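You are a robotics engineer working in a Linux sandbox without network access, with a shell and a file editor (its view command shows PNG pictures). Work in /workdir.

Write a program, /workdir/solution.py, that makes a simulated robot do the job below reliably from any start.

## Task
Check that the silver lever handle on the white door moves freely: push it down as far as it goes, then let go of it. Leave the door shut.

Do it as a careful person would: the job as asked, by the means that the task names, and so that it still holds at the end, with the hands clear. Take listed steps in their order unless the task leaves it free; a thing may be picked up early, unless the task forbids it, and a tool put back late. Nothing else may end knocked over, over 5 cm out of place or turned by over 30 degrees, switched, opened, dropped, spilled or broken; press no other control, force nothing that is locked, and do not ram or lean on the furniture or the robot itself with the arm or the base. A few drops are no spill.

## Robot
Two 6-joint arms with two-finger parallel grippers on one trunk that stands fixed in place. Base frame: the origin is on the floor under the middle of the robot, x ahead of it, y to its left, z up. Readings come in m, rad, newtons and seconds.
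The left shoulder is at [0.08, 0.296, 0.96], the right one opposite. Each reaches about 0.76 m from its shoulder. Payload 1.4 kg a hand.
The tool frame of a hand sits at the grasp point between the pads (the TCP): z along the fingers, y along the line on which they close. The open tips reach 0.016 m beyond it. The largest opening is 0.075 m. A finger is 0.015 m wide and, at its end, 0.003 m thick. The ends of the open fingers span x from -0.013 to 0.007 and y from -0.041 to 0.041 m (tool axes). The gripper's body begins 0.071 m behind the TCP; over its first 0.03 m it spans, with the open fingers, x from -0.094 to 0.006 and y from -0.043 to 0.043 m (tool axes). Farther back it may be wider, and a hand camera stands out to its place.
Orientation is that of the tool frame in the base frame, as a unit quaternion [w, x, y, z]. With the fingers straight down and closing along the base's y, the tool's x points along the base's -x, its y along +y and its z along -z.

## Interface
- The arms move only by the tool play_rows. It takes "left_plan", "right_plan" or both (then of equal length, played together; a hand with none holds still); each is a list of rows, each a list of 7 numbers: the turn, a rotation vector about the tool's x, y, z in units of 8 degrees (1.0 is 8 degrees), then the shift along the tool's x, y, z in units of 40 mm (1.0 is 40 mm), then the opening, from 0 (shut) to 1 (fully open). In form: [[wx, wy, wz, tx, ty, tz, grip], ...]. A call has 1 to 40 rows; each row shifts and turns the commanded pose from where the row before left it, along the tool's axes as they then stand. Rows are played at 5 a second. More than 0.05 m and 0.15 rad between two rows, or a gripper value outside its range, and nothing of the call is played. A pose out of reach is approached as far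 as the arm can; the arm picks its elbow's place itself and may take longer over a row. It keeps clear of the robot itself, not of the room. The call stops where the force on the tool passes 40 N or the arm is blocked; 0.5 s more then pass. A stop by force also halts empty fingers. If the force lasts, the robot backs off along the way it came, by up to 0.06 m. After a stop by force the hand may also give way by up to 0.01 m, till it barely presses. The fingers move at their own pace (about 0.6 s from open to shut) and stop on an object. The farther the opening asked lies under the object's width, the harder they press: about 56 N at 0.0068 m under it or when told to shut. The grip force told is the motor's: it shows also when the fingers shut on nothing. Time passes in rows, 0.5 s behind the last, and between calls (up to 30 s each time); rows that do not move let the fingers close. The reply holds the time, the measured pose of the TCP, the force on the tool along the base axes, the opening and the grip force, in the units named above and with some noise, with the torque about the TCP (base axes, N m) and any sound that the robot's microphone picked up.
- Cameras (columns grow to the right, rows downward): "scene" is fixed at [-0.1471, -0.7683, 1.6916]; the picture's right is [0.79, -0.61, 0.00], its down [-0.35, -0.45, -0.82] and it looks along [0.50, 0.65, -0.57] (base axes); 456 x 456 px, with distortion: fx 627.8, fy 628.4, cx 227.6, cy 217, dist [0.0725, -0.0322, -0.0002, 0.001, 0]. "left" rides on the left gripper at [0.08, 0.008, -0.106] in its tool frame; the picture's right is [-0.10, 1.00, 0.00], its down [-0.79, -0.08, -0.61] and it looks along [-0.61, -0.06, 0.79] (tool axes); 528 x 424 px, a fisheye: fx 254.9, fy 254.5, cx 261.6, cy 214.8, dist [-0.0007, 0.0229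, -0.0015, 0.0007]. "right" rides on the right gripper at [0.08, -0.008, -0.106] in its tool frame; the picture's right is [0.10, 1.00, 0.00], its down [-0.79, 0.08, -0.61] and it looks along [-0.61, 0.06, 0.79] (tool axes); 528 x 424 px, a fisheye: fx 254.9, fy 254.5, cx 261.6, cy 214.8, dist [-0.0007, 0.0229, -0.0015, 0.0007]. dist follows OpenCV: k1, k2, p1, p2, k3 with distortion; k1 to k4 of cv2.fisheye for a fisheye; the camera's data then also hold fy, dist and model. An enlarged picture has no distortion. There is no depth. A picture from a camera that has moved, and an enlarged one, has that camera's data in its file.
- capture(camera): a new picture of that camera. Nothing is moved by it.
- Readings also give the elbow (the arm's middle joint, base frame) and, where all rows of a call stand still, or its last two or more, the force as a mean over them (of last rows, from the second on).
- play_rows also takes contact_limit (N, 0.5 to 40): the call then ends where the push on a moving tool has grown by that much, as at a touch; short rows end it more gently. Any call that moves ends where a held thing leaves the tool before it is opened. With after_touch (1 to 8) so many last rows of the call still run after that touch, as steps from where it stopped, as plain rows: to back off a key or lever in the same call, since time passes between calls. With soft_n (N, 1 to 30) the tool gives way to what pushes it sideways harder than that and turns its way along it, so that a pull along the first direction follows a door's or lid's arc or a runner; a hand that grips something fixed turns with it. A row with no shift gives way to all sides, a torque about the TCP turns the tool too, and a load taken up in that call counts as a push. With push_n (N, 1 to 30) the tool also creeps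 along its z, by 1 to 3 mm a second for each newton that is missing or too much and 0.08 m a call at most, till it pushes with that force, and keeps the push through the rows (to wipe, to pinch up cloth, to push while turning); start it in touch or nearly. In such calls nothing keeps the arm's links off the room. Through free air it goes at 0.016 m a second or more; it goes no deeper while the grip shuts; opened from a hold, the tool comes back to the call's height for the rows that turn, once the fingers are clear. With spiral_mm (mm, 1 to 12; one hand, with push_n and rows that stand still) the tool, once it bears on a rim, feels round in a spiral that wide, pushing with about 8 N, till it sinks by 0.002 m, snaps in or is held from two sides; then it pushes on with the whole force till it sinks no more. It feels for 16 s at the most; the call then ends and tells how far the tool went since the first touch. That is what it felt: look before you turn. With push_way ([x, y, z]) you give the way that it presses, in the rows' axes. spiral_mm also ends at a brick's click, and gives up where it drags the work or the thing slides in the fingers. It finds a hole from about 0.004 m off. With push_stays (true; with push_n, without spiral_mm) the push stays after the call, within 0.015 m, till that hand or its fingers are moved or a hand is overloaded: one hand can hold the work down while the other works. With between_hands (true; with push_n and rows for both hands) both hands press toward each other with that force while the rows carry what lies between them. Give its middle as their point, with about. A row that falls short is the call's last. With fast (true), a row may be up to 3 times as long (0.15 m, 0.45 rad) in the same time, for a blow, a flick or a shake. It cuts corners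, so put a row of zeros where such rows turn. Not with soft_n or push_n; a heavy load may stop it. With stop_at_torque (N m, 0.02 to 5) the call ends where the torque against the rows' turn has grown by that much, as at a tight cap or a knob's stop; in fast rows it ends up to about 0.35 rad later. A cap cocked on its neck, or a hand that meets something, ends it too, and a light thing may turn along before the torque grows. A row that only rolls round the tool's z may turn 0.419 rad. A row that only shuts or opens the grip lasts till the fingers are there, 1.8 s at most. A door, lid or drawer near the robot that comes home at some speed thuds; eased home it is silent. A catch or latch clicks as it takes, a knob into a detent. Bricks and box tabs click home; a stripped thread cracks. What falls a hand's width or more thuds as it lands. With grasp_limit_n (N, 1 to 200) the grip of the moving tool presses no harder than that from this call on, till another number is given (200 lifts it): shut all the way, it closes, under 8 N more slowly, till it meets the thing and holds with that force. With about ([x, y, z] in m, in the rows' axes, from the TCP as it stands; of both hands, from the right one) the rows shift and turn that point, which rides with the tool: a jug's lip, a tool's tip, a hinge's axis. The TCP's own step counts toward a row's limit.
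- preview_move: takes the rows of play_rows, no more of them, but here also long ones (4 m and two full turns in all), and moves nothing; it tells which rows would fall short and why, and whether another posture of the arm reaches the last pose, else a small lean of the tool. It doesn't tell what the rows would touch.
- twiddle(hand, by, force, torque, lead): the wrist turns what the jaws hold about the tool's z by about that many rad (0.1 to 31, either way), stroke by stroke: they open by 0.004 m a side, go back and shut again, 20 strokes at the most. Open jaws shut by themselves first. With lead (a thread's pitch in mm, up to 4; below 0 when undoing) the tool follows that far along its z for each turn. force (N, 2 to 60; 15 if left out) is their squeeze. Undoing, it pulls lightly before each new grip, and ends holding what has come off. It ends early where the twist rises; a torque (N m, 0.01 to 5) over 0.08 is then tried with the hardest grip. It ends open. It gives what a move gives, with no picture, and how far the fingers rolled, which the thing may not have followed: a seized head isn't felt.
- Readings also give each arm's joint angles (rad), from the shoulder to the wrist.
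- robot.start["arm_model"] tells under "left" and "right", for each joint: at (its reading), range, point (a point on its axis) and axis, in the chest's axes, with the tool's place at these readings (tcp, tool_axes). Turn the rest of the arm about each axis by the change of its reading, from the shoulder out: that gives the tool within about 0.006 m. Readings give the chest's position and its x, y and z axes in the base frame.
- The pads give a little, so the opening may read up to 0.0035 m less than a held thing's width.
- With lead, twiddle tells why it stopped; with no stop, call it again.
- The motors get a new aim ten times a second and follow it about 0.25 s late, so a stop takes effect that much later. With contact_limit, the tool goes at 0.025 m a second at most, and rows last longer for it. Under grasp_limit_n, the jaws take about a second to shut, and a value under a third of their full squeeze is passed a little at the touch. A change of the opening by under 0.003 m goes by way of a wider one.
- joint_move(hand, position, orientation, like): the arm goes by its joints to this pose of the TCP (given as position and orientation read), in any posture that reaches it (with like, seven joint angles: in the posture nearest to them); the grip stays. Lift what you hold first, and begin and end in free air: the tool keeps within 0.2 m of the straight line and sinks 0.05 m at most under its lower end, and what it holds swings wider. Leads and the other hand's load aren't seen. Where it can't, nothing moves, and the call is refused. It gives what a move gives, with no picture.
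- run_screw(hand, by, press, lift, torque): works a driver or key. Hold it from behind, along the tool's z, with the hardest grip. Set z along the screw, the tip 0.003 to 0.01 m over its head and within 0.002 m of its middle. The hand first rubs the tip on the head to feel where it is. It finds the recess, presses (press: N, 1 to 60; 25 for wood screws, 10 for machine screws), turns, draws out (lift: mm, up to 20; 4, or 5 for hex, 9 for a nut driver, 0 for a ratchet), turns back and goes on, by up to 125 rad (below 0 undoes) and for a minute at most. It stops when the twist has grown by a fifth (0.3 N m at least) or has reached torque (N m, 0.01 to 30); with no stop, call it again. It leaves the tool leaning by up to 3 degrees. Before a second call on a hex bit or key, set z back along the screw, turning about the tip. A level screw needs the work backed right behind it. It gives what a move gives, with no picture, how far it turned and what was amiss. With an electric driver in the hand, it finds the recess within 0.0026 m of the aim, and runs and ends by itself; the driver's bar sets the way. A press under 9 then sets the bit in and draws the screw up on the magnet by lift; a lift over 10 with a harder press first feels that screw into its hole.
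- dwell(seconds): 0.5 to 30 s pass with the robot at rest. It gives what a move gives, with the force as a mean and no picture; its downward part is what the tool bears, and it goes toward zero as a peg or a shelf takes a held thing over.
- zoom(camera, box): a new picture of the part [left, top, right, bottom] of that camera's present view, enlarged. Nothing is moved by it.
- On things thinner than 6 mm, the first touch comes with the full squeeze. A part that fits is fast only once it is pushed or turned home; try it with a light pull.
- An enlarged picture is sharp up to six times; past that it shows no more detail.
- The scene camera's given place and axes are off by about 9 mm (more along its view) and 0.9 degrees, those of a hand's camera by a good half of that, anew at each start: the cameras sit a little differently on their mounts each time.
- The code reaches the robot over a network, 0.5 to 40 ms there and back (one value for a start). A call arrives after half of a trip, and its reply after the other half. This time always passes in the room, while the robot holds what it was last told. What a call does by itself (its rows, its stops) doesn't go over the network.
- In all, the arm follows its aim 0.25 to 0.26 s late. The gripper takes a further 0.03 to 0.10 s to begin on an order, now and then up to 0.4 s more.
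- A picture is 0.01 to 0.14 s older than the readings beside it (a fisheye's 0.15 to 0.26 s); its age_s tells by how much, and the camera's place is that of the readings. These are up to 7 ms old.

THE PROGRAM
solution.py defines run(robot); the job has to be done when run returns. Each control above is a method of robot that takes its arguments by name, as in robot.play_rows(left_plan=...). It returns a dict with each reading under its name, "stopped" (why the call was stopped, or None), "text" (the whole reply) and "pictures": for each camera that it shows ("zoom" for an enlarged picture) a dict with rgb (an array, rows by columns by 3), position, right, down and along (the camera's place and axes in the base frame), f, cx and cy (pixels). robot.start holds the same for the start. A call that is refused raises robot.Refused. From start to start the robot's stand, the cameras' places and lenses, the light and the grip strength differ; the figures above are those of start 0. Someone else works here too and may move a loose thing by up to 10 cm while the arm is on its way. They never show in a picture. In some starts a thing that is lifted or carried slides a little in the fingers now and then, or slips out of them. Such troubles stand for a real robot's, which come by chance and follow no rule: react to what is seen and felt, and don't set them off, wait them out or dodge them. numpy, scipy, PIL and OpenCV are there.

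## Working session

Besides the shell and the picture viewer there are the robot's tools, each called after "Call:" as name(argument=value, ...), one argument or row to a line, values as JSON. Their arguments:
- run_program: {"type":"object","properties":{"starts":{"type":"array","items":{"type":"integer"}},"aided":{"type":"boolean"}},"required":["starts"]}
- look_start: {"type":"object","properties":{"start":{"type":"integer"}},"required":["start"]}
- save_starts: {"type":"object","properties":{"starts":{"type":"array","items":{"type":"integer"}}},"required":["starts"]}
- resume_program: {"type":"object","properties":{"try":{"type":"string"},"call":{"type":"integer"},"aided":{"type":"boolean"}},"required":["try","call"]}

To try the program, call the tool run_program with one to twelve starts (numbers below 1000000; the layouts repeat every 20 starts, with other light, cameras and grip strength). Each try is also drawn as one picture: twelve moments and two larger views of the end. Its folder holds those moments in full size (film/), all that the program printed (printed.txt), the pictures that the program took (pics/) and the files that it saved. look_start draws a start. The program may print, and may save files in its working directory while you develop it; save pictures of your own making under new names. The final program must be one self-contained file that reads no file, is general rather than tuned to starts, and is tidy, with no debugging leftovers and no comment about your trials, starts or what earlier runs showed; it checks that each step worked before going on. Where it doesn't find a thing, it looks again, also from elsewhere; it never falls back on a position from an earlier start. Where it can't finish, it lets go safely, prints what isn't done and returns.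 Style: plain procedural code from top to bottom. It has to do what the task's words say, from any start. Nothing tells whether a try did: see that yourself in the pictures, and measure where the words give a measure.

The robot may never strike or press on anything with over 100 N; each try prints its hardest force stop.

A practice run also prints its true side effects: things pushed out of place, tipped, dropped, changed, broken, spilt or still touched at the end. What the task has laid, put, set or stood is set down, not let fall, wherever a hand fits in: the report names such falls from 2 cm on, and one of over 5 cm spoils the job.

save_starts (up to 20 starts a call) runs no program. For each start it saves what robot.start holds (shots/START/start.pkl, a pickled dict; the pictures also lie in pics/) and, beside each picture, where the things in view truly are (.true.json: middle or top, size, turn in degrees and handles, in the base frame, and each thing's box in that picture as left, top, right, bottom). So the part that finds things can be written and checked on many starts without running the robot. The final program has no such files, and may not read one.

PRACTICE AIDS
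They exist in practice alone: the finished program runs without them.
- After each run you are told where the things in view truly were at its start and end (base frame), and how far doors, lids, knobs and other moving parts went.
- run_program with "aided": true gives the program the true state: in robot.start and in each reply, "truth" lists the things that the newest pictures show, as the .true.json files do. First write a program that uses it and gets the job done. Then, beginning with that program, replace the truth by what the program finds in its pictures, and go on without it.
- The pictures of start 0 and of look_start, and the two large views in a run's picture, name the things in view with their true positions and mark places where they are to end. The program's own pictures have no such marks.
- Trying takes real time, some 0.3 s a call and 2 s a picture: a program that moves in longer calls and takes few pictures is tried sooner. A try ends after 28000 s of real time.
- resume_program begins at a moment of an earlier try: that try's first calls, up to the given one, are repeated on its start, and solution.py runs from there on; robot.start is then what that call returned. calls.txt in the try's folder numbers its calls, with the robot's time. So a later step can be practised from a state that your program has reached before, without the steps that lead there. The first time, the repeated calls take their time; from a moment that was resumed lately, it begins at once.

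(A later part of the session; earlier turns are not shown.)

```bash
cd /workdir; cat dev/sol.py; echo ------; cat dev/wrap.py
```

```text
"""Push a door's lever handle down to its stop, let it back up, and leave the door shut.

A lever is a dict: "at" (where its spindle meets the door), "axes" (columns: right, up and
out of the door), "side" (-1 if its bar points left, 1 if right) and "angle" (rad, pushed down).
"""
import itertools

import cv2
import numpy as np
from scipy.ndimage import map_coordinates
from scipy.spatial.transform import Rotation

HAND = "right"
UP = np.array([0.0, 0.0, 1.0])

# The handle's shape in the lever's axes (m).
PLATE = np.array([[-0.0201, -0.09, 0.006], [0.0201, -0.09, 0.006],
                  [0.0201, 0.0564, 0.006], [-0.0201, 0.0564, 0.006]])
KEYHOLE, KEYHOLE_RADIUS = np.array([0.0, -0.0564, 0.006]), 0.004
BAR = np.array([[0.015, 0.0, 0.0582], [0.0604, 0.003, 0.0584], [0.115, -0.005, 0.0535]])
BAR_RADIUS = 0.0075
KEYHOLE_PART, PARTS = 4, 8

# How far a lever may be from its guess: shift (3, m), turn (3, rad), its own angle (rad).
DOUBT_SCENE = np.array([0.04, 0.04, 0.04, 0.015, 0.015, 0.15, 1e-4])
DOUBT_FAR = np.array([0.025, 0.025, 0.025, 0.08, 0.08, 0.08, 1e-4])
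DOUBT_NEAR = np.array([0.012, 0.012, 0.012, 0.04, 0.04, 0.04, 1e-4])
DOUBT_TURNED = np.array([0.012, 0.012, 0.012, 0.04, 0.04, 0.04, 0.15])
GOOD_FIT = 0.45

# Places of the TCP: along the bar, above the spindle, out of the door (m).
FAR = np.array([0.05, -0.03, 0.22])
NEAR = np.array([0.06, 0.0, 0.125])
HIGH = np.array([0.08, 0.04, 0.11])
OVER = np.array([0.08, 0.04, 0.051])
TOUCH = np.array([0.08, 0.015, 0.051])
TIPS_UP = np.radians(8)  # gives reach, and makes the fingers bear toward the door


# ---------------------------------------------------------------- geometry

def unit(v):
    return v / np.linalg.norm(v, axis=-1, keepdims=True)


def turn(rotation_vector):
    return Rotation.from_rotvec(rotation_vector).as_matrix()


def turn_of(matrix):
    return Rotation.from_matrix(matrix).as_rotvec()


def upright(outward):
    """The axes of an upright door that faces this way."""
    outward = unit(outward * [1, 1, 0])
    return np.column_stack([np.cross(UP, outward), UP, outward])


def spot(lever, place):
    """The base-frame point of a place given along the bar, up and out of the door."""
    return lever["at"] + (np.asarray(place) * [lever["side"], 1, 1]) @ lever["axes"].T


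def middle(lever):
    return spot(lever, [0.04, -0.015, 0.02])


def moved(lever, change):
    """The lever shifted, turned about its middle and pushed down by these seven numbers."""
    rotation, centre = turn(change[3:6]), middle(lever)
    return dict(lever, at=centre + change[:3] + rotation @ (lever["at"] - centre),
                axes=rotation @ lever["axes"], angle=lever["angle"] + change[6])


def project(camera, points):
    d = points - camera["position"]
    x, y, z = d @ camera["right"], d @ camera["down"], d @ camera["along"]
    k = camera.get("dist", np.zeros(4))
    if camera.get("model") == "fisheye":
        r = np.hypot(x, y) + 1e-9
        a = np.arctan2(r, z)
        scale = a * (1 + k[0] * a**2 + k[1] * a**4 + k[2] * a**6 + k[3] * a**8) / r
    else:
        z = np.maximum(z, 1e-3)
        r2 = np.minimum((x * x + y * y) / (z * z), 1.0)
        scale = (1 + k[0] * r2 + k[1] * r2 * r2) / z
    return np.stack([camera["cx"] + camera["f"] * scale * x,
                     camera["cy"] + camera.get("fy", camera["f"]) * scale * y], -1)


# ---------------------------------------------------------------- seeing the lever

def outline(lever, camera):
    """Pixels on the handle's edges, their normals (toward the plain side) and their parts."""
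    eye = (camera["position"] - lever["at"]) @ lever["axes"]
    pieces = []  # points, direction of the edge, direction of its plain side, part
    for i, count in enumerate((8, 14, 8, 14)):
        a, b = PLATE[i], PLATE[(i + 1) % 4]
        points = a + np.linspace(0.08, 0.92, count)[:, None] * (b - a)
        pieces.append((points, unit(b - a), unit(PLATE[(i + 2) % 4] - b), i))
    w = np.arange(10) * np.pi / 5
    radial = np.column_stack([np.cos(w), np.sin(w), 0 * w])
    pieces.append((KEYHOLE + KEYHOLE_RADIUS * radial, radial[:, [1, 0, 2]] * [-1, 1, 0], radial,
                   KEYHOLE_PART))
    bar = BAR @ turn([0, 0, -lever["angle"]]).T * [lever["side"], 1, 1]
    for a, b in zip(bar, bar[1:]):
        along = unit(b - a)
        across = unit(np.cross(along, a - eye))
        centres = a + np.linspace(0.06, 0.94, 8)[:, None] * (b - a)
        pieces.append((centres + BAR_RADIUS * across, along, across, 5))
        pieces.append((centres - BAR_RADIUS * across, along, -across, 6))
    bulge = np.cross(across, along) * np.sign(along @ (eye - b))
    w = np.linspace(-0.7, 0.7, 7)[:, None]
    pieces.append((b + BAR_RADIUS * (np.sin(w) * across + np.cos(w) * bulge),
                   np.cos(w) * across - np.sin(w) * bulge, along, 7))
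    local = np.hstack([[p, p + 1e-4 * edge, p + 1e-4 * plain] for p, edge, plain, _ in pieces])
    pixels, ahead, aside = project(camera, lever["at"] + local @ lever["axes"].T)
    normals = unit(ahead - pixels)[:, ::-1] * [1, -1]
    normals *= np.sign(((aside - pixels) * normals).sum(1, keepdims=True))
    return pixels, normals, np.concatenate([[part] * len(p) for p, _, _, part in pieces])


def aimed_view(picture, lever, size, metres_a_pixel):
    """The picture as seen by an undistorted camera that looks straight at the lever."""
    sight = middle(lever) - picture["position"]
    along = unit(sight)
    right = unit(np.cross(along, lever["axes"][:, 1]))
    view = dict(position=picture["position"], along=along, right=right, down=np.cross(along, right),
                f=np.linalg.norm(sight) / metres_a_pixel, cx=size / 2, cy=size / 2)
    slope = (np.arange(size) - size / 2) / view["f"]
    rays = along + slope[None, :, None] * right + slope[:, None, None] * view["down"]
    source = project(picture, picture["position"] + rays).astype(np.float32)
    grey = picture["rgb"].astype(np.float32).mean(2)
    view["inside"] = ((source > 1) & (source < np.array(grey.shape[::-1]) - 2)).all(2)
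    view["grey"] = cv2.remap(grey, source, None, cv2.INTER_CUBIC, borderMode=cv2.BORDER_REPLICATE)
    down, across = np.gradient(cv2.GaussianBlur(view["grey"], (0, 0), 0.8))
    view["slopes"] = across * view["inside"], down * view["inside"]
    return view


def match(view, guesses, reach):
    """Slide each guess over the view; gives (score, lever where it fits best), the best first."""
    gx, gy = view["slopes"]
    maps = []  # edges of twelve directions, then small dark spots
    for w in np.arange(12) * np.pi / 12:
        edge = np.abs(gx * np.cos(w) + gy * np.sin(w)) - 1.5 * np.abs(gy * np.cos(w) - gx * np.sin(w))
        edge = np.maximum(edge, 0)
        maps.append(edge / (edge + 4))
    around = cv2.morphologyEx(view["grey"], cv2.MORPH_CLOSE, np.ones((7, 7)))
    maps.append(np.clip(1 - (view["grey"] + 5) / (np.maximum(around, 0) + 5), 0, 1) * view["inside"])
    maps = [cv2.dilate(m.astype(np.float32), np.ones((3, 3))) for m in maps]
    maps = np.array([cv2.GaussianBlur(m, (0, 0), 0.7) - 0.7 * cv2.blur(m, (21, 21)) for m in maps])
    size, span = maps.shape[1], 2 * reach + 1
    maps = np.pad(maps, ((0, 0), (reach, reach), (reach, reach)))
    found = []
    for guess in guesses:
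        pixels, normals, parts = outline(guess, view)
        kinds = np.round(np.arctan2(normals[:, 1], normals[:, 0]) / np.pi * 12).astype(int) % 12
        kinds[parts == KEYHOLE_PART] = 12
        pixels[parts == KEYHOLE_PART] = pixels[parts == KEYHOLE_PART].mean(0)
        corners = np.clip(np.round(pixels), 0, size - 1).astype(int)
        scores = sum(maps[k, j:j + span, i:i + span] for (i, j), k in zip(corners, kinds))
        _, score, _, best = cv2.minMaxLoc(scores / len(kinds))
        dx, dy = (np.array(best) - reach) / view["f"]
        swing = turn(np.arctan(dx) * view["down"] - np.arctan(dy) * view["right"])
        at = view["position"] + swing @ (guess["at"] - view["position"])
        found.append((score, dict(guess, at=at, axes=swing @ guess["axes"])))
    return sorted(found, key=lambda item: -item[0])


def nearest_edges(view, pixels, normals, reach):
    """For each outline pixel, the way to a clean edge along its normal and how clean it is."""
    steps = np.arange(-reach - 1, reach + 6.01, 0.5)
    line = pixels[:, None] + steps[None, :, None] * normals[:, None]
    gx, gy = (map_coordinates(g, [line[..., 1], line[..., 0]], order=1) for g in view["slopes"])
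    nx, ny = normals[:, :1], normals[:, 1:]
    edge = np.maximum(np.abs(gx * nx + gy * ny) - np.abs(gx * ny - gy * nx), 0)
    i = np.arange(2, len(steps) - 12)
    beyond = np.mean([edge[:, i + k] for k in range(5, 12)], 0)
    peak = (edge[:, i] >= edge[:, i - 1]) & (edge[:, i] >= edge[:, i + 1])
    clean = peak * np.maximum(edge[:, i] - beyond, 0) / (edge[:, i] + beyond + 2)
    best = np.argmax(clean * np.exp(-0.25 * (steps[i] / reach) ** 2), 1)
    return steps[i[best]], clean[np.arange(len(pixels)), best]


def refine(view, rough, guess, doubt):
    """Draw a roughly placed lever onto the view's edges; gives (quality, lever)."""
    change = np.r_[middle(rough) - middle(guess), turn_of(rough["axes"] @ guess["axes"].T),
                   rough["angle"] - guess["angle"]]
    for reach in (9, 6, 4, 3, 2):
        pixels, normals, _ = outline(moved(guess, change), view)
        gaps, clean = nearest_edges(view, pixels, normals, reach)
        jacobian = 100 * np.column_stack([
            ((outline(moved(guess, change + nudge), view)[0] - pixels) * normals).sum(1)
            for nudge in np.diag(doubt / 100)])
        step = np.zeros(7)
        for _ in range(6):
            weights = clean / (1 + (3 * (gaps - jacobian @ step) / reach) ** 2)
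            step = np.linalg.solve(jacobian.T @ (weights[:, None] * jacobian) + np.eye(7),
                                   jacobian.T @ (weights * gaps) - change / doubt)
        change = change + step * doubt
    lever = moved(guess, change)
    pixels, normals, parts = outline(lever, view)
    clean = nearest_edges(view, pixels, normals, 1.5)[1]
    by_part = [clean[parts == part].mean() for part in range(PARTS)]
    return np.sqrt(np.mean(by_part[:KEYHOLE_PART + 1]) * np.mean(by_part[KEYHOLE_PART + 1:])), lever


def fit(picture, guess, doubt):
    """Find the lever near a guess, coarse to fine; gives (quality, lever)."""
    random = np.random.default_rng(0)
    rough = guess
    for count, spread, reach in ((150, 1.5, 60), (80, 0.6, 20)):
        tries = [moved(rough, doubt * random.uniform(-spread, spread, 7)) for _ in range(count)]
        found = match(aimed_view(picture, rough, 260, 0.0018), [rough] + tries, reach)
        rough = found[0][1]
    view = aimed_view(picture, rough, 320, 0.0008)
    return max((refine(view, lever, guess, doubt) for _, lever in found[:5]), key=lambda item: item[0])


def search(picture):
    """The likeliest levers anywhere in a picture, at a handle's height and in the arm's reach."""
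    found = []
    for place in itertools.product(np.arange(0.35, 0.9, 0.13), np.arange(-0.78, 0.8, 0.13),
                                   (0.88, 1.01, 1.14)):
        place = np.array(place)
        pixel = project(picture, place)
        shown = (pixel > 0).all() and (pixel < picture["rgb"].shape[1::-1]).all()
        if not shown or np.linalg.norm(place[:2] - [0.08, -0.3]) > 0.95:
            continue
        sight = unit(place - picture["position"])
        guesses = []
        for yaw, side, farther in itertools.product(np.radians(np.arange(-60, 61, 20)), (-1, 1),
                                                    (0.0, -0.05, 0.05)):
            lever = dict(at=place, axes=upright(-np.array([np.cos(yaw), np.sin(yaw), 0])),
                         side=side, angle=0.0)
            if lever["axes"][:, 2] @ sight < -0.3:
                guesses.append(dict(lever, at=2 * place - middle(lever) + farther * sight))
        if guesses:
            found += match(aimed_view(picture, guesses[0], 220, 0.002), guesses, 45)[:1]
    likely = []
    for _, lever in sorted(found, key=lambda item: -item[0]):
        pixel = project(picture, middle(lever))
        if all(np.linalg.norm(pixel - project(picture, middle(other))) > 15 for other in likely):
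            likely.append(dict(lever, axes=upright(lever["axes"][:, 2])))
    return likely[:4]


def look(robot, camera, guess, doubt):
    """The lever as a camera sees it now, near a guess; None if it isn't there."""
    picture = robot.capture(camera=camera)["pictures"][camera]
    fits = [fit(picture, guess, doubt)]
    centre = fits[0][1] if fits[0][0] > GOOD_FIT else guess
    pixels = outline(centre, picture)[0]
    margin = 0.3 * np.ptp(pixels, axis=0).max()
    limit = np.array(picture["rgb"].shape[1::-1]) - 1
    low, high = np.clip([pixels.min(0) - margin, pixels.max(0) + margin], 0, limit).astype(int)
    if (high - low).min() > 30:
        enlarged = robot.zoom(camera=camera, box=low.tolist() + high.tolist())["pictures"]["zoom"]
        fits.append(fit(enlarged, guess, doubt))
    quality, lever = max(fits, key=lambda item: item[0])
    return lever if quality > GOOD_FIT else None


# ---------------------------------------------------------------- moving the hand

def read_pose(reading):
    w, x, y, z = reading[HAND + "_orientation"]
    return np.array(reading[HAND + "_position"]), Rotation.from_quat([x, y, z, w]).as_matrix()


def move(robot, arm, position, axes, stride=0.012):
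    """Go straight to a pose with the fingers shut, and settle. False if the move was stopped.

    arm holds the commanded pose ("aim", "aim_axes") and what was last read ("at", "force").
    """
    shift, twist = position - arm["aim"], turn_of(arm["aim_axes"].T @ axes)
    count = int(max(np.linalg.norm(shift) / stride, np.linalg.norm(twist) / 0.09)) + 1
    rows = []
    for i in range(count):
        tool = arm["aim_axes"] @ turn(twist * i / count)
        rows.append(np.r_[twist / count / np.radians(8), shift @ tool / count / 0.04, 0].tolist())
    rows += [[0.0] * 7] * 2
    arm["aim"], arm["aim_axes"] = position, axes
    for first in range(0, len(rows), 40):
        reading = robot.play_rows(**{HAND + "_plan": rows[first:first + 40]})
        arm["at"], arm["force"] = read_pose(reading)[0], np.array(reading[HAND + "_force"])
        if reading["stopped"]:
            arm["aim"], arm["aim_axes"] = read_pose(reading)
            return False
    return True


def facing(door_axes, tips_up):
    """Tool axes with the fingers toward a door and the camera underneath."""
    right, up, outward = door_axes.T
    return turn(tips_up * right) @ np.column_stack([-up, -right, -outward])


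def go(robot, arm, lever, place, stride=0.012):
    return move(robot, arm, spot(lever, place), facing(lever["axes"], TIPS_UP), stride)


def hand_on_arc(arm, lever):
    """The TCP round the spindle: the angle it has pushed the bar to, its radius and its depth."""
    along, up, out = (arm["at"] - lever["at"]) @ lever["axes"] * [lever["side"], 1, 1]
    return np.arctan2(-up, along) + np.arctan2(TOUCH[1], TOUCH[0]), np.hypot(along, up), out


def arc_axes(lever, angle):
    """The ways along the bar, off its top and out of the door, with the bar at this angle."""
    right, up, outward = lever["axes"].T
    swing = turn(-lever["side"] * max(angle, 0.0) * outward)
    return swing @ right * lever["side"], swing @ up, outward


def lag(arm, lever):
    """How far the command lies below the hand: the soft arm's push grows with it."""
    return (arm["at"] - arm["aim"]) @ arc_axes(lever, hand_on_arc(arm, lever)[0])[1]


def arc_step(robot, arm, lever, tool, rise, inward):
    """Move the command a step round the spindle, with the fingers rolled to lie flat on the bar."""
    angle, radius, _ = hand_on_arc(arm, lever)
    along, off, outward = arc_axes(lever, angle)
    centring = 0.5 * (np.hypot(*TOUCH[:2]) - radius) if angle > 0 else 0.0
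    position = arm["aim"] + rise * off + centring * along - inward * outward
    rolled = tool @ turn([0, 0, lever["side"] * max(angle, 0.0)])
    return move(robot, arm, position, rolled, 0.005)


# ---------------------------------------------------------------- the steps of the job

def find_lever(robot, arm):
    """Search the scene camera's view; failing that, turn the hand about and use its camera too."""
    home = arm["at"]
    for yaw in (None, 0.0, 0.7, -0.7):
        if yaw is not None:
            ahead = upright(-np.array([np.cos(yaw), np.sin(yaw), 0]))
            move(robot, arm, home + 0.1 * UP, facing(ahead, -0.3), 0.03)
        for camera in ("scene",) if yaw is None else ("scene", HAND):
            for guess in search(robot.capture(camera=camera)["pictures"][camera]):
                lever = look(robot, camera, guess, DOUBT_SCENE if camera == "scene" else DOUBT_FAR)
                if lever:
                    return dict(lever, axes=upright(lever["axes"][:, 2]))
    return None


def look_from(robot, arm, lever, place, doubt, stride=0.012):
    """The lever as the hand's camera sees it from a place, or else from others beside it."""
    for aside in ([0, 0, 0], [0.04, -0.03, 0.03], [-0.04, 0.02, 0.03]):
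        if go(robot, arm, lever, place + aside, stride):
            seen = look(robot, HAND, lever, doubt)
            if seen:
                return seen
    return None


def push_down(robot, arm, lever, tool):
    """Push along the arc till more push brings no more travel: "stop", "missed" or "stuck"."""
    angles, inward = [], 0.0
    for _ in range(32):
        if not arc_step(robot, arm, lever, tool, -0.01, inward):
            angles = []
        angles.append(hand_on_arc(arm, lever)[0])
        if angles[-1] > np.radians(70):
            return "missed"
        stalled = len(angles) > 3 and angles[-1] - angles[-4] < np.radians(2.5)
        if stalled and angles[-1] > np.radians(20):
            return "stop"
        if lag(arm, lever) > 0.13:
            break
        # Under load the arm strains toward the door: ease that off, but never so far as to pull.
        inward = -np.clip(0.00015 * (arm["force"] @ lever["axes"][:, 2] - 6), 0, 0.002)
    return "stuck"


def let_up(robot, arm, lever, tool):
    """Rise with the bar and off it, always edging toward the door, which is unlatched meanwhile."""
    deepest = hand_on_arc(arm, lever)[2]
    for _ in range(24):
        angle, _, depth = hand_on_arc(arm, lever)
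        if angle < np.radians(-14):
            return True
        deepest = min(deepest, depth)
        springing_back = 0.015 * (0.03 + 2 * max(lag(arm, lever), 0))
        slack = 0.00015 * (4 - arm["force"] @ lever["axes"][:, 2])
        inward = max(springing_back + slack, 0) + depth - deepest if angle > 0 else 0.0
        arc_step(robot, arm, lever, tool, 0.015, inward)
    return False


def work_lever(robot, arm, seen, door_axes, ajar):
    """From in front of the lever: push it down, let it up and draw back. True if it met its stop."""
    if not (go(robot, arm, seen, HIGH) and go(robot, arm, seen, OVER, 0.006)):
        return False
    tool = arm["aim_axes"]
    # The hand's true tilt differs from its reading, but it travels along the room's own axes.
    lever = dict(seen, axes=door_axes)
    lever["at"] = lever["at"] + spot(seen, OVER) - spot(lever, OVER)
    outcome = push_down(robot, arm, lever, tool)
    down = None
    if outcome == "stop":
        down = look(robot, HAND, dict(seen, angle=hand_on_arc(arm, lever)[0]), DOUBT_TURNED)
    if outcome != "missed":
        if ajar:
            move(robot, arm, arm["aim"] - ajar * door_axes[:, 2], arm["aim_axes"], 0.002)
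        let_up(robot, arm, lever, tool)
    move(robot, arm, arm["aim"] + 0.08 * door_axes[:, 2], tool)
    if down is None or down["angle"] < np.radians(20):
        print("The lever was not seen at its stop; the push ended as:", outcome)
        return False
    print("The lever went down to its stop, at about %.0f degrees." % np.degrees(down["angle"]))
    return True


def run(robot):
    home, home_axes = read_pose(robot.start)
    arm = dict(at=home, aim=home, aim_axes=home_axes, force=np.zeros(3))

    lever = find_lever(robot, arm)
    if lever is None:
        print("Not done: no lever handle was found.")
        return
    door_axes = lever["axes"]

    shut = look_from(robot, arm, lever, FAR, DOUBT_FAR, 0.025)
    shut = shut and look_from(robot, arm, shut, NEAR, DOUBT_NEAR)
    if shut is None:
        print("Not done: the hand's camera does not see the lever.")
        move(robot, arm, home, home_axes, 0.025)
        return

    seen, pushed, ajar = shut, False, 0.0
    for _ in range(3):
        pushed = work_lever(robot, arm, dict(seen, angle=0.0), door_axes, ajar) or pushed
        seen = look_from(robot, arm, dict(seen, angle=0.0), NEAR, DOUBT_TURNED)
        if seen is None:
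            break
        gap = (middle(seen) - middle(shut)) @ door_axes[:, 2]
        ajar = gap if gap > 0.005 else 0.0
        if pushed and not ajar:
            break

    go(robot, arm, seen or shut, FAR)
    move(robot, arm, home, home_axes, 0.025)
    if not pushed:
        print("Not done: the lever was not taken to its stop.")
    if seen is None:
        print("Not checked: the lever and the door could not be seen afterwards.")
    elif ajar:
        print("Not done: the door stands ajar by about %.0f mm." % (1000 * ajar))
    elif seen["angle"] > np.radians(8):
        print("The lever does not move freely: it did not come back up.")
    elif pushed:
        print("Done: the lever moves freely and is back up; the door is shut.")
------


import pickle as _pk, time as _time
_LOG=open('log.txt','w'); _PICS=[]; _T={}
def _log(*a): print(*a,file=_LOG,flush=True)
_fit=fit
def fit(picture,guess,doubt):
    q,l=_fit(picture,guess,doubt)
    _PICS.append((picture,guess,doubt,q,l))
    _log('fit',picture.get('model','zoom'),'q=%.2f ang=%.1f'%(q,np.degrees(l['angle'])),'at',l['at'].round(4),'d',((middle(l)-middle(guess))@l['axes']*1e3).round(1),'rot',np.degrees(turn_of(guess['axes'].T@l['axes'])).round(1),'side',l['side'])
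    return q,l
_arc=arc_step
def arc_step(robot,arm,lever,tool,rise,inward):
    ok=_arc(robot,arm,lever,tool,rise,inward)
    a,r,d=hand_on_arc(arm,lever)
    _log('arc %+.0f in=%.1f a=%.1f r=%.1f dep=%.1f lag=%.1f Fn=%.1f Fz=%.1f'%(rise*1e3,inward*1e3,np.degrees(a),r*1e3,d*1e3,lag(arm,lever)*1e3,arm['force']@lever['axes'][:,2],arm['force'][2]),_T.get('door lever'),_T.get('door'),'J3=%.2f'%_T['J'][3])
    return ok
class _R:
    def __init__(s,r): s.r=r; s.start=r.start; s.Refused=r.Refused
    def __getattr__(s,n):
        def f(**k):
            o=getattr(s.r,n)(**k)
            for x in o.get('truth') or []: _T[x['name']]=x['now']
            if n=='play_rows':
                _T['J']=o['right_joint angles']
                if len(k['right_plan'])>6: _log('move',o['t'],o['right_position'],o['right_force'],'J3=%.2f'%_T['J'][3])
                if o['stopped']: _log('STOP',o['stopped'])
                for line in o['text'].split('\n'):
                    if not line.startswith(('t:','left','right_','chest','right joints')): _log('TEXT',line)
            return o
        return f
_run=run
def run(robot):
    try: _run(_R(robot))
    finally: _pk.dump(_PICS,open('fits.pkl','wb'))
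```

```bash
cd /workdir; ls runs; ls runs/010_start12; cat runs/010_start12/log.txt
```

```text
002_start3
003_start1
004_start1
005_start16
006_start0
006_start16
006_start2
007_start10
007_start11
007_start12
007_start13
007_start14
007_start3
007_start4
007_start5
007_start6
007_start7
007_start8
007_start9
010_start11
010_start12
010_start9
calls.txt
film
film.png
fits.pkl
log.txt
pics
printed.txt
solution.py
fit radial q=0.66 ang=-0.0 at [0.7409 0.0914 1.015 ] d [ 3.8 17.4 25.3] rot [ 0.   4.2 -0.7] side -1
fit zoom q=0.72 ang=-0.0 at [0.744  0.0957 1.011 ] d [ 3.  13.3 20.5] rot [-0.3  4.6 -0.5] side -1
move 9.6 [0.5533, -0.0286, 0.9807] [-2.8, -1.8, 0.8] J3=2.10
fit fisheye q=0.67 ang=0.0 at [0.7906 0.0931 0.9996] d [ 34.   -9.6 -32.1] rot [-2.8 -1.1  0.6] side -1
fit zoom q=0.80 ang=0.0 at [0.7896 0.0933 1.    ] d [ 33.1  -9.5 -31.7] rot [-2.8 -1.2  0.8] side -1
move 13.6 [0.6567, 0.0468, 1.0101] [-5.2, -2.9, 0.7] J3=1.35
fit fisheye q=0.80 ang=0.0 at [0.7885 0.0941 1.0086] d [-1.3  8.6  0.6] rot [-0.2 -0.3  0.2] side -1
fit zoom q=0.83 ang=0.0 at [0.7881 0.0943 1.0089] d [-1.6  8.8  0.7] rot [-0.3 -0.3  0.3] side -1
move 16.6 [0.6552, 0.0783, 1.0371] [-0.6, -1.3, -2.3] J3=1.19
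move 19.5 [0.6981, 0.1193, 1.024] [8.1, 4.9, -2.0] J3=0.36
arc -10 in=0.0 a=-22.2 r=95.3 dep=53.7 lag=21.6 Fn=-0.3 Fz=1.2 -0.0 0.0 J3=0.48
arc -10 in=-0.0 a=-3.0 r=81.4 dep=52.7 lag=-0.9 Fn=7.1 Fz=-1.5 -0.0 0.0 J3=0.54
arc -10 in=-0.2 a=-1.6 r=81.6 dep=53.9 lag=7.3 Fn=12.4 Fz=0.0 -0.0 0.0 J3=0.59
arc -10 in=-1.0 a=0.6 r=81.0 dep=54.8 lag=14.1 Fn=8.1 Fz=1.8 -0.0 -0.0 J3=0.64
arc -10 in=-0.3 a=0.5 r=81.2 dep=54.4 lag=24.3 Fn=3.8 Fz=3.0 -0.0 0.0 J3=0.66
arc -10 in=-0.0 a=0.6 r=81.1 dep=54.6 lag=34.1 Fn=2.8 Fz=3.0 0.1 -0.0 J3=0.69
arc -10 in=-0.0 a=4.4 r=81.3 dep=53.5 lag=38.7 Fn=-2.4 Fz=3.2 4.3 -0.0 J3=0.69
arc -10 in=-0.0 a=7.9 r=81.5 dep=53.7 lag=43.7 Fn=2.0 Fz=3.2 7.6 -0.0 J3=0.72
arc -10 in=-0.0 a=11.7 r=81.7 dep=53.2 lag=48.1 Fn=2.1 Fz=4.6 11.3 -0.0 J3=0.74
arc -10 in=-0.0 a=16.4 r=80.8 dep=52.7 lag=50.6 Fn=3.7 Fz=4.4 15.8 -0.0 J3=0.74
arc -10 in=-0.0 a=21.2 r=80.4 dep=51.8 lag=52.8 Fn=5.3 Fz=4.3 20.5 -0.0 J3=0.74
arc -10 in=-0.0 a=25.5 r=80.7 dep=51.3 lag=55.7 Fn=4.7 Fz=3.9 24.5 -0.0 J3=0.74
arc -10 in=-0.0 a=32.0 r=81.4 dep=50.4 lag=54.5 Fn=6.8 Fz=5.2 30.9 0.0 J3=0.73
arc -10 in=-0.1 a=36.9 r=81.8 dep=49.4 lag=55.6 Fn=9.4 Fz=5.3 35.4 -0.0 J3=0.71
arc -10 in=-0.5 a=40.1 r=82.3 dep=48.7 lag=59.7 Fn=9.1 Fz=5.0 38.2 -0.0 J3=0.69
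arc -10 in=-0.5 a=42.5 r=82.9 dep=47.2 lag=65.2 Fn=8.7 Fz=5.6 40.0 -0.0 J3=0.65
STOP stopped in row 5 (right hand): the arm was blocked (hand on something outside); the commanded pose is now the measured one
TEXT stops so far: 1
TEXT stopped in row 5 (right hand): the arm was blocked (hand on something outside); the commanded pose is now the measured one
arc -10 in=-0.4 a=26.7 r=84.6 dep=46.0 lag=0.0 Fn=-5.8 Fz=-0.1 27.3 -0.0 J3=0.59
move 47.4 [0.7037, 0.1259, 0.9861] [9.8, 8.1, 0.9] J3=0.56
TEXT stops so far: 1
arc -10 in=-0.0 a=27.3 r=83.7 dep=41.4 lag=9.0 Fn=-12.7 Fz=0.9 26.0 0.0 J3=0.56
TEXT stops so far: 1
arc -10 in=-0.0 a=27.7 r=83.6 dep=41.1 lag=18.4 Fn=-3.5 Fz=1.6 25.9 0.0 J3=0.55
TEXT stops so far: 1
arc -10 in=-0.0 a=28.4 r=83.6 dep=41.2 lag=27.4 Fn=1.5 Fz=2.9 26.2 0.0 J3=0.56
fit fisheye q=0.69 ang=26.4 at [0.7913 0.0968 1.0132] d [ 1.1  3.6 -3.4] rot [1.5 1.2 0.4] side -1
fit zoom q=0.71 ang=26.4 at [0.7913 0.097  1.0135] d [ 1.   3.7 -3.5] rot [1.5 1.4 0.7] side -1
TEXT stops so far: 1
arc +15 in=1.6 a=28.1 r=83.1 dep=39.5 lag=12.7 Fn=-6.6 Fz=0.8 26.2 0.0 J3=0.50
TEXT stops so far: 1
arc +15 in=2.4 a=32.6 r=87.2 dep=36.7 lag=-7.5 Fn=-9.2 Fz=0.2 11.9 0.0 J3=0.36
TEXT stops so far: 1
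arc +15 in=2.4 a=0.0 r=80.5 dep=38.3 lag=21.6 Fn=3.5 Fz=3.8 11.2 -0.0 J3=0.29
move 57.3 [0.706, 0.1278, 1.0261] [-3.5, -1.8, 5.3] J3=0.27
TEXT right hand out of reach, approached as far as the arm can: row 1 (row 1: the arm is stretched; short by 0.003 m and 0.087 rad)
TEXT stops so far: 1
arc +15 in=2.8 a=-0.7 r=81.5 dep=38.4 lag=7.8 Fn=3.7 Fz=5.3 15.1 -0.0 J3=0.27
TEXT stops so far: 1
arc +15 in=0.0 a=-9.5 r=87.6 dep=41.4 lag=6.9 Fn=12.9 Fz=6.4 21.3 -0.0 J3=0.28
TEXT right hand out of reach, approached as far as the arm can: row 3 (row 3: the arm is stretched; short by 0.006 m and 0.0 rad)
TEXT stops so far: 1
arc +15 in=0.0 a=15.5 r=85.7 dep=44.1 lag=-43.2 Fn=17.2 Fz=4.5 19.6 -0.0 J3=0.30
TEXT right hand out of reach, approached as far as the arm can: row 2 (row 2: the arm is stretched; short by 0.005 m and 0.07 rad)
TEXT stops so far: 1
arc +15 in=7.4 a=41.0 r=98.4 dep=42.4 lag=-77.6 Fn=-4.0 Fz=-2.9 20.7 -0.0 J3=0.33
move 61.9 [0.6984, 0.1326, 0.9807] [-7.6, -5.5, -0.9] J3=0.31
TEXT right hand out of reach, approached as far as the arm can: row 3 (row 3: the arm is stretched; short by 0.005 m and 0.087 rad)
TEXT stops so far: 1
arc +15 in=7.4 a=29.0 r=93.4 dep=40.3 lag=-86.9 Fn=9.3 Fz=-0.9 17.0 -0.0 J3=0.31
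TEXT right hand out of reach, approached as far as the arm can: row 2 (row 2: the arm is stretched; short by 0.005 m and 0.052 rad)
TEXT stops so far: 1
arc +15 in=3.6 a=4.5 r=89.5 dep=42.0 lag=-76.4 Fn=17.0 Fz=2.6 16.2 -0.0 J3=0.30
move 63.7 [0.6971, 0.132, 0.9827] [0.0, 0.1, -1.6] J3=0.28
TEXT right hand out of reach, approached as far as the arm can: row 2 (row 2: the arm is stretched; short by 0.005 m and 0.087 rad)
TEXT stops so far: 1
arc +15 in=5.3 a=27.7 r=93.3 dep=41.7 lag=-113.2 Fn=-0.1 Fz=-1.6 15.9 -0.0 J3=0.28
move 64.9 [0.6944, 0.1402, 1.0274] [-2.3, -2.9, 1.2] J3=0.28
TEXT right hand out of reach, approached as far as the arm can: row 3 (row 3: the arm is stretched; short by 0.004 m and 0.035 rad)
TEXT heard: thud
TEXT stops so far: 1
arc +15 in=6.0 a=0.5 r=98.4 dep=37.7 lag=-100.1 Fn=3.7 Fz=1.2 -0.0 -0.0 J3=0.28
move 66.2 [0.6928, 0.139, 1.0132] [1.7, 1.7, -0.6] J3=0.26
TEXT right hand out of reach, approached as far as the arm can: row 4 (row 4: the arm is stretched; short by 0.004 m and 0.087 rad)
TEXT stops so far: 1
arc +15 in=1.6 a=8.8 r=97.2 dep=39.7 lag=-125.4 Fn=-2.4 Fz=-0.6 -0.0 -0.0 J3=0.26
TEXT right hand out of reach, approached as far as the arm can: row 2 (row 2: the arm is stretched; short by 0.006 m and 0.035 rad)
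TEXT stops so far: 1
arc +15 in=4.4 a=-1.3 r=100.1 dep=39.9 lag=-127.9 Fn=2.8 Fz=0.2 -0.0 0.0 J3=0.29
TEXT right hand out of reach, approached as far as the arm can: row 3 (row 3: the arm is stretched; short by 0.006 m and 0.052 rad)
TEXT stops so far: 1
arc +15 in=0.0 a=-6.8 r=108.3 dep=42.1 lag=-131.2 Fn=3.4 Fz=0.4 -0.0 0.0 J3=0.29
TEXT right hand out of reach, approached as far as the arm can: row 3 (row 3: the arm is stretched; short by 0.006 m and 0.0 rad)
TEXT stops so far: 1
arc +15 in=0.0 a=-18.3 r=125.0 dep=44.7 lag=-118.2 Fn=7.5 Fz=3.3 -0.0 -0.0 J3=0.28
move 71.6 [0.6182, 0.0947, 1.0294] [-2.4, -2.2, -2.1] J3=1.36
TEXT heard: thud
TEXT stops so far: 1
move 75.7 [0.6498, -0.0224, 0.9272] [0.3, 0.4, 2.3] J3=1.66
TEXT stops so far: 1
fit fisheye q=0.66 ang=0.8 at [0.7904 0.0979 0.9978] d [ -1.4 -10.   -4.9] rot [-0.8 -0.2 -0.7] side -1
fit zoom q=0.74 ang=-0.0 at [0.7896 0.0991 0.998 ] d [ -2.7 -10.3  -5. ] rot [-0.6 -0.1 -0. ] side -1
move 79.2 [0.5933, -0.101, 0.8941] [2.5, 1.6, -3.2] J3=2.08
TEXT stops so far: 1
move 84.2 [0.3956, -0.3989, 0.8734] [-2.9, -0.4, 0.3] J3=2.11
TEXT stops so far: 1
```

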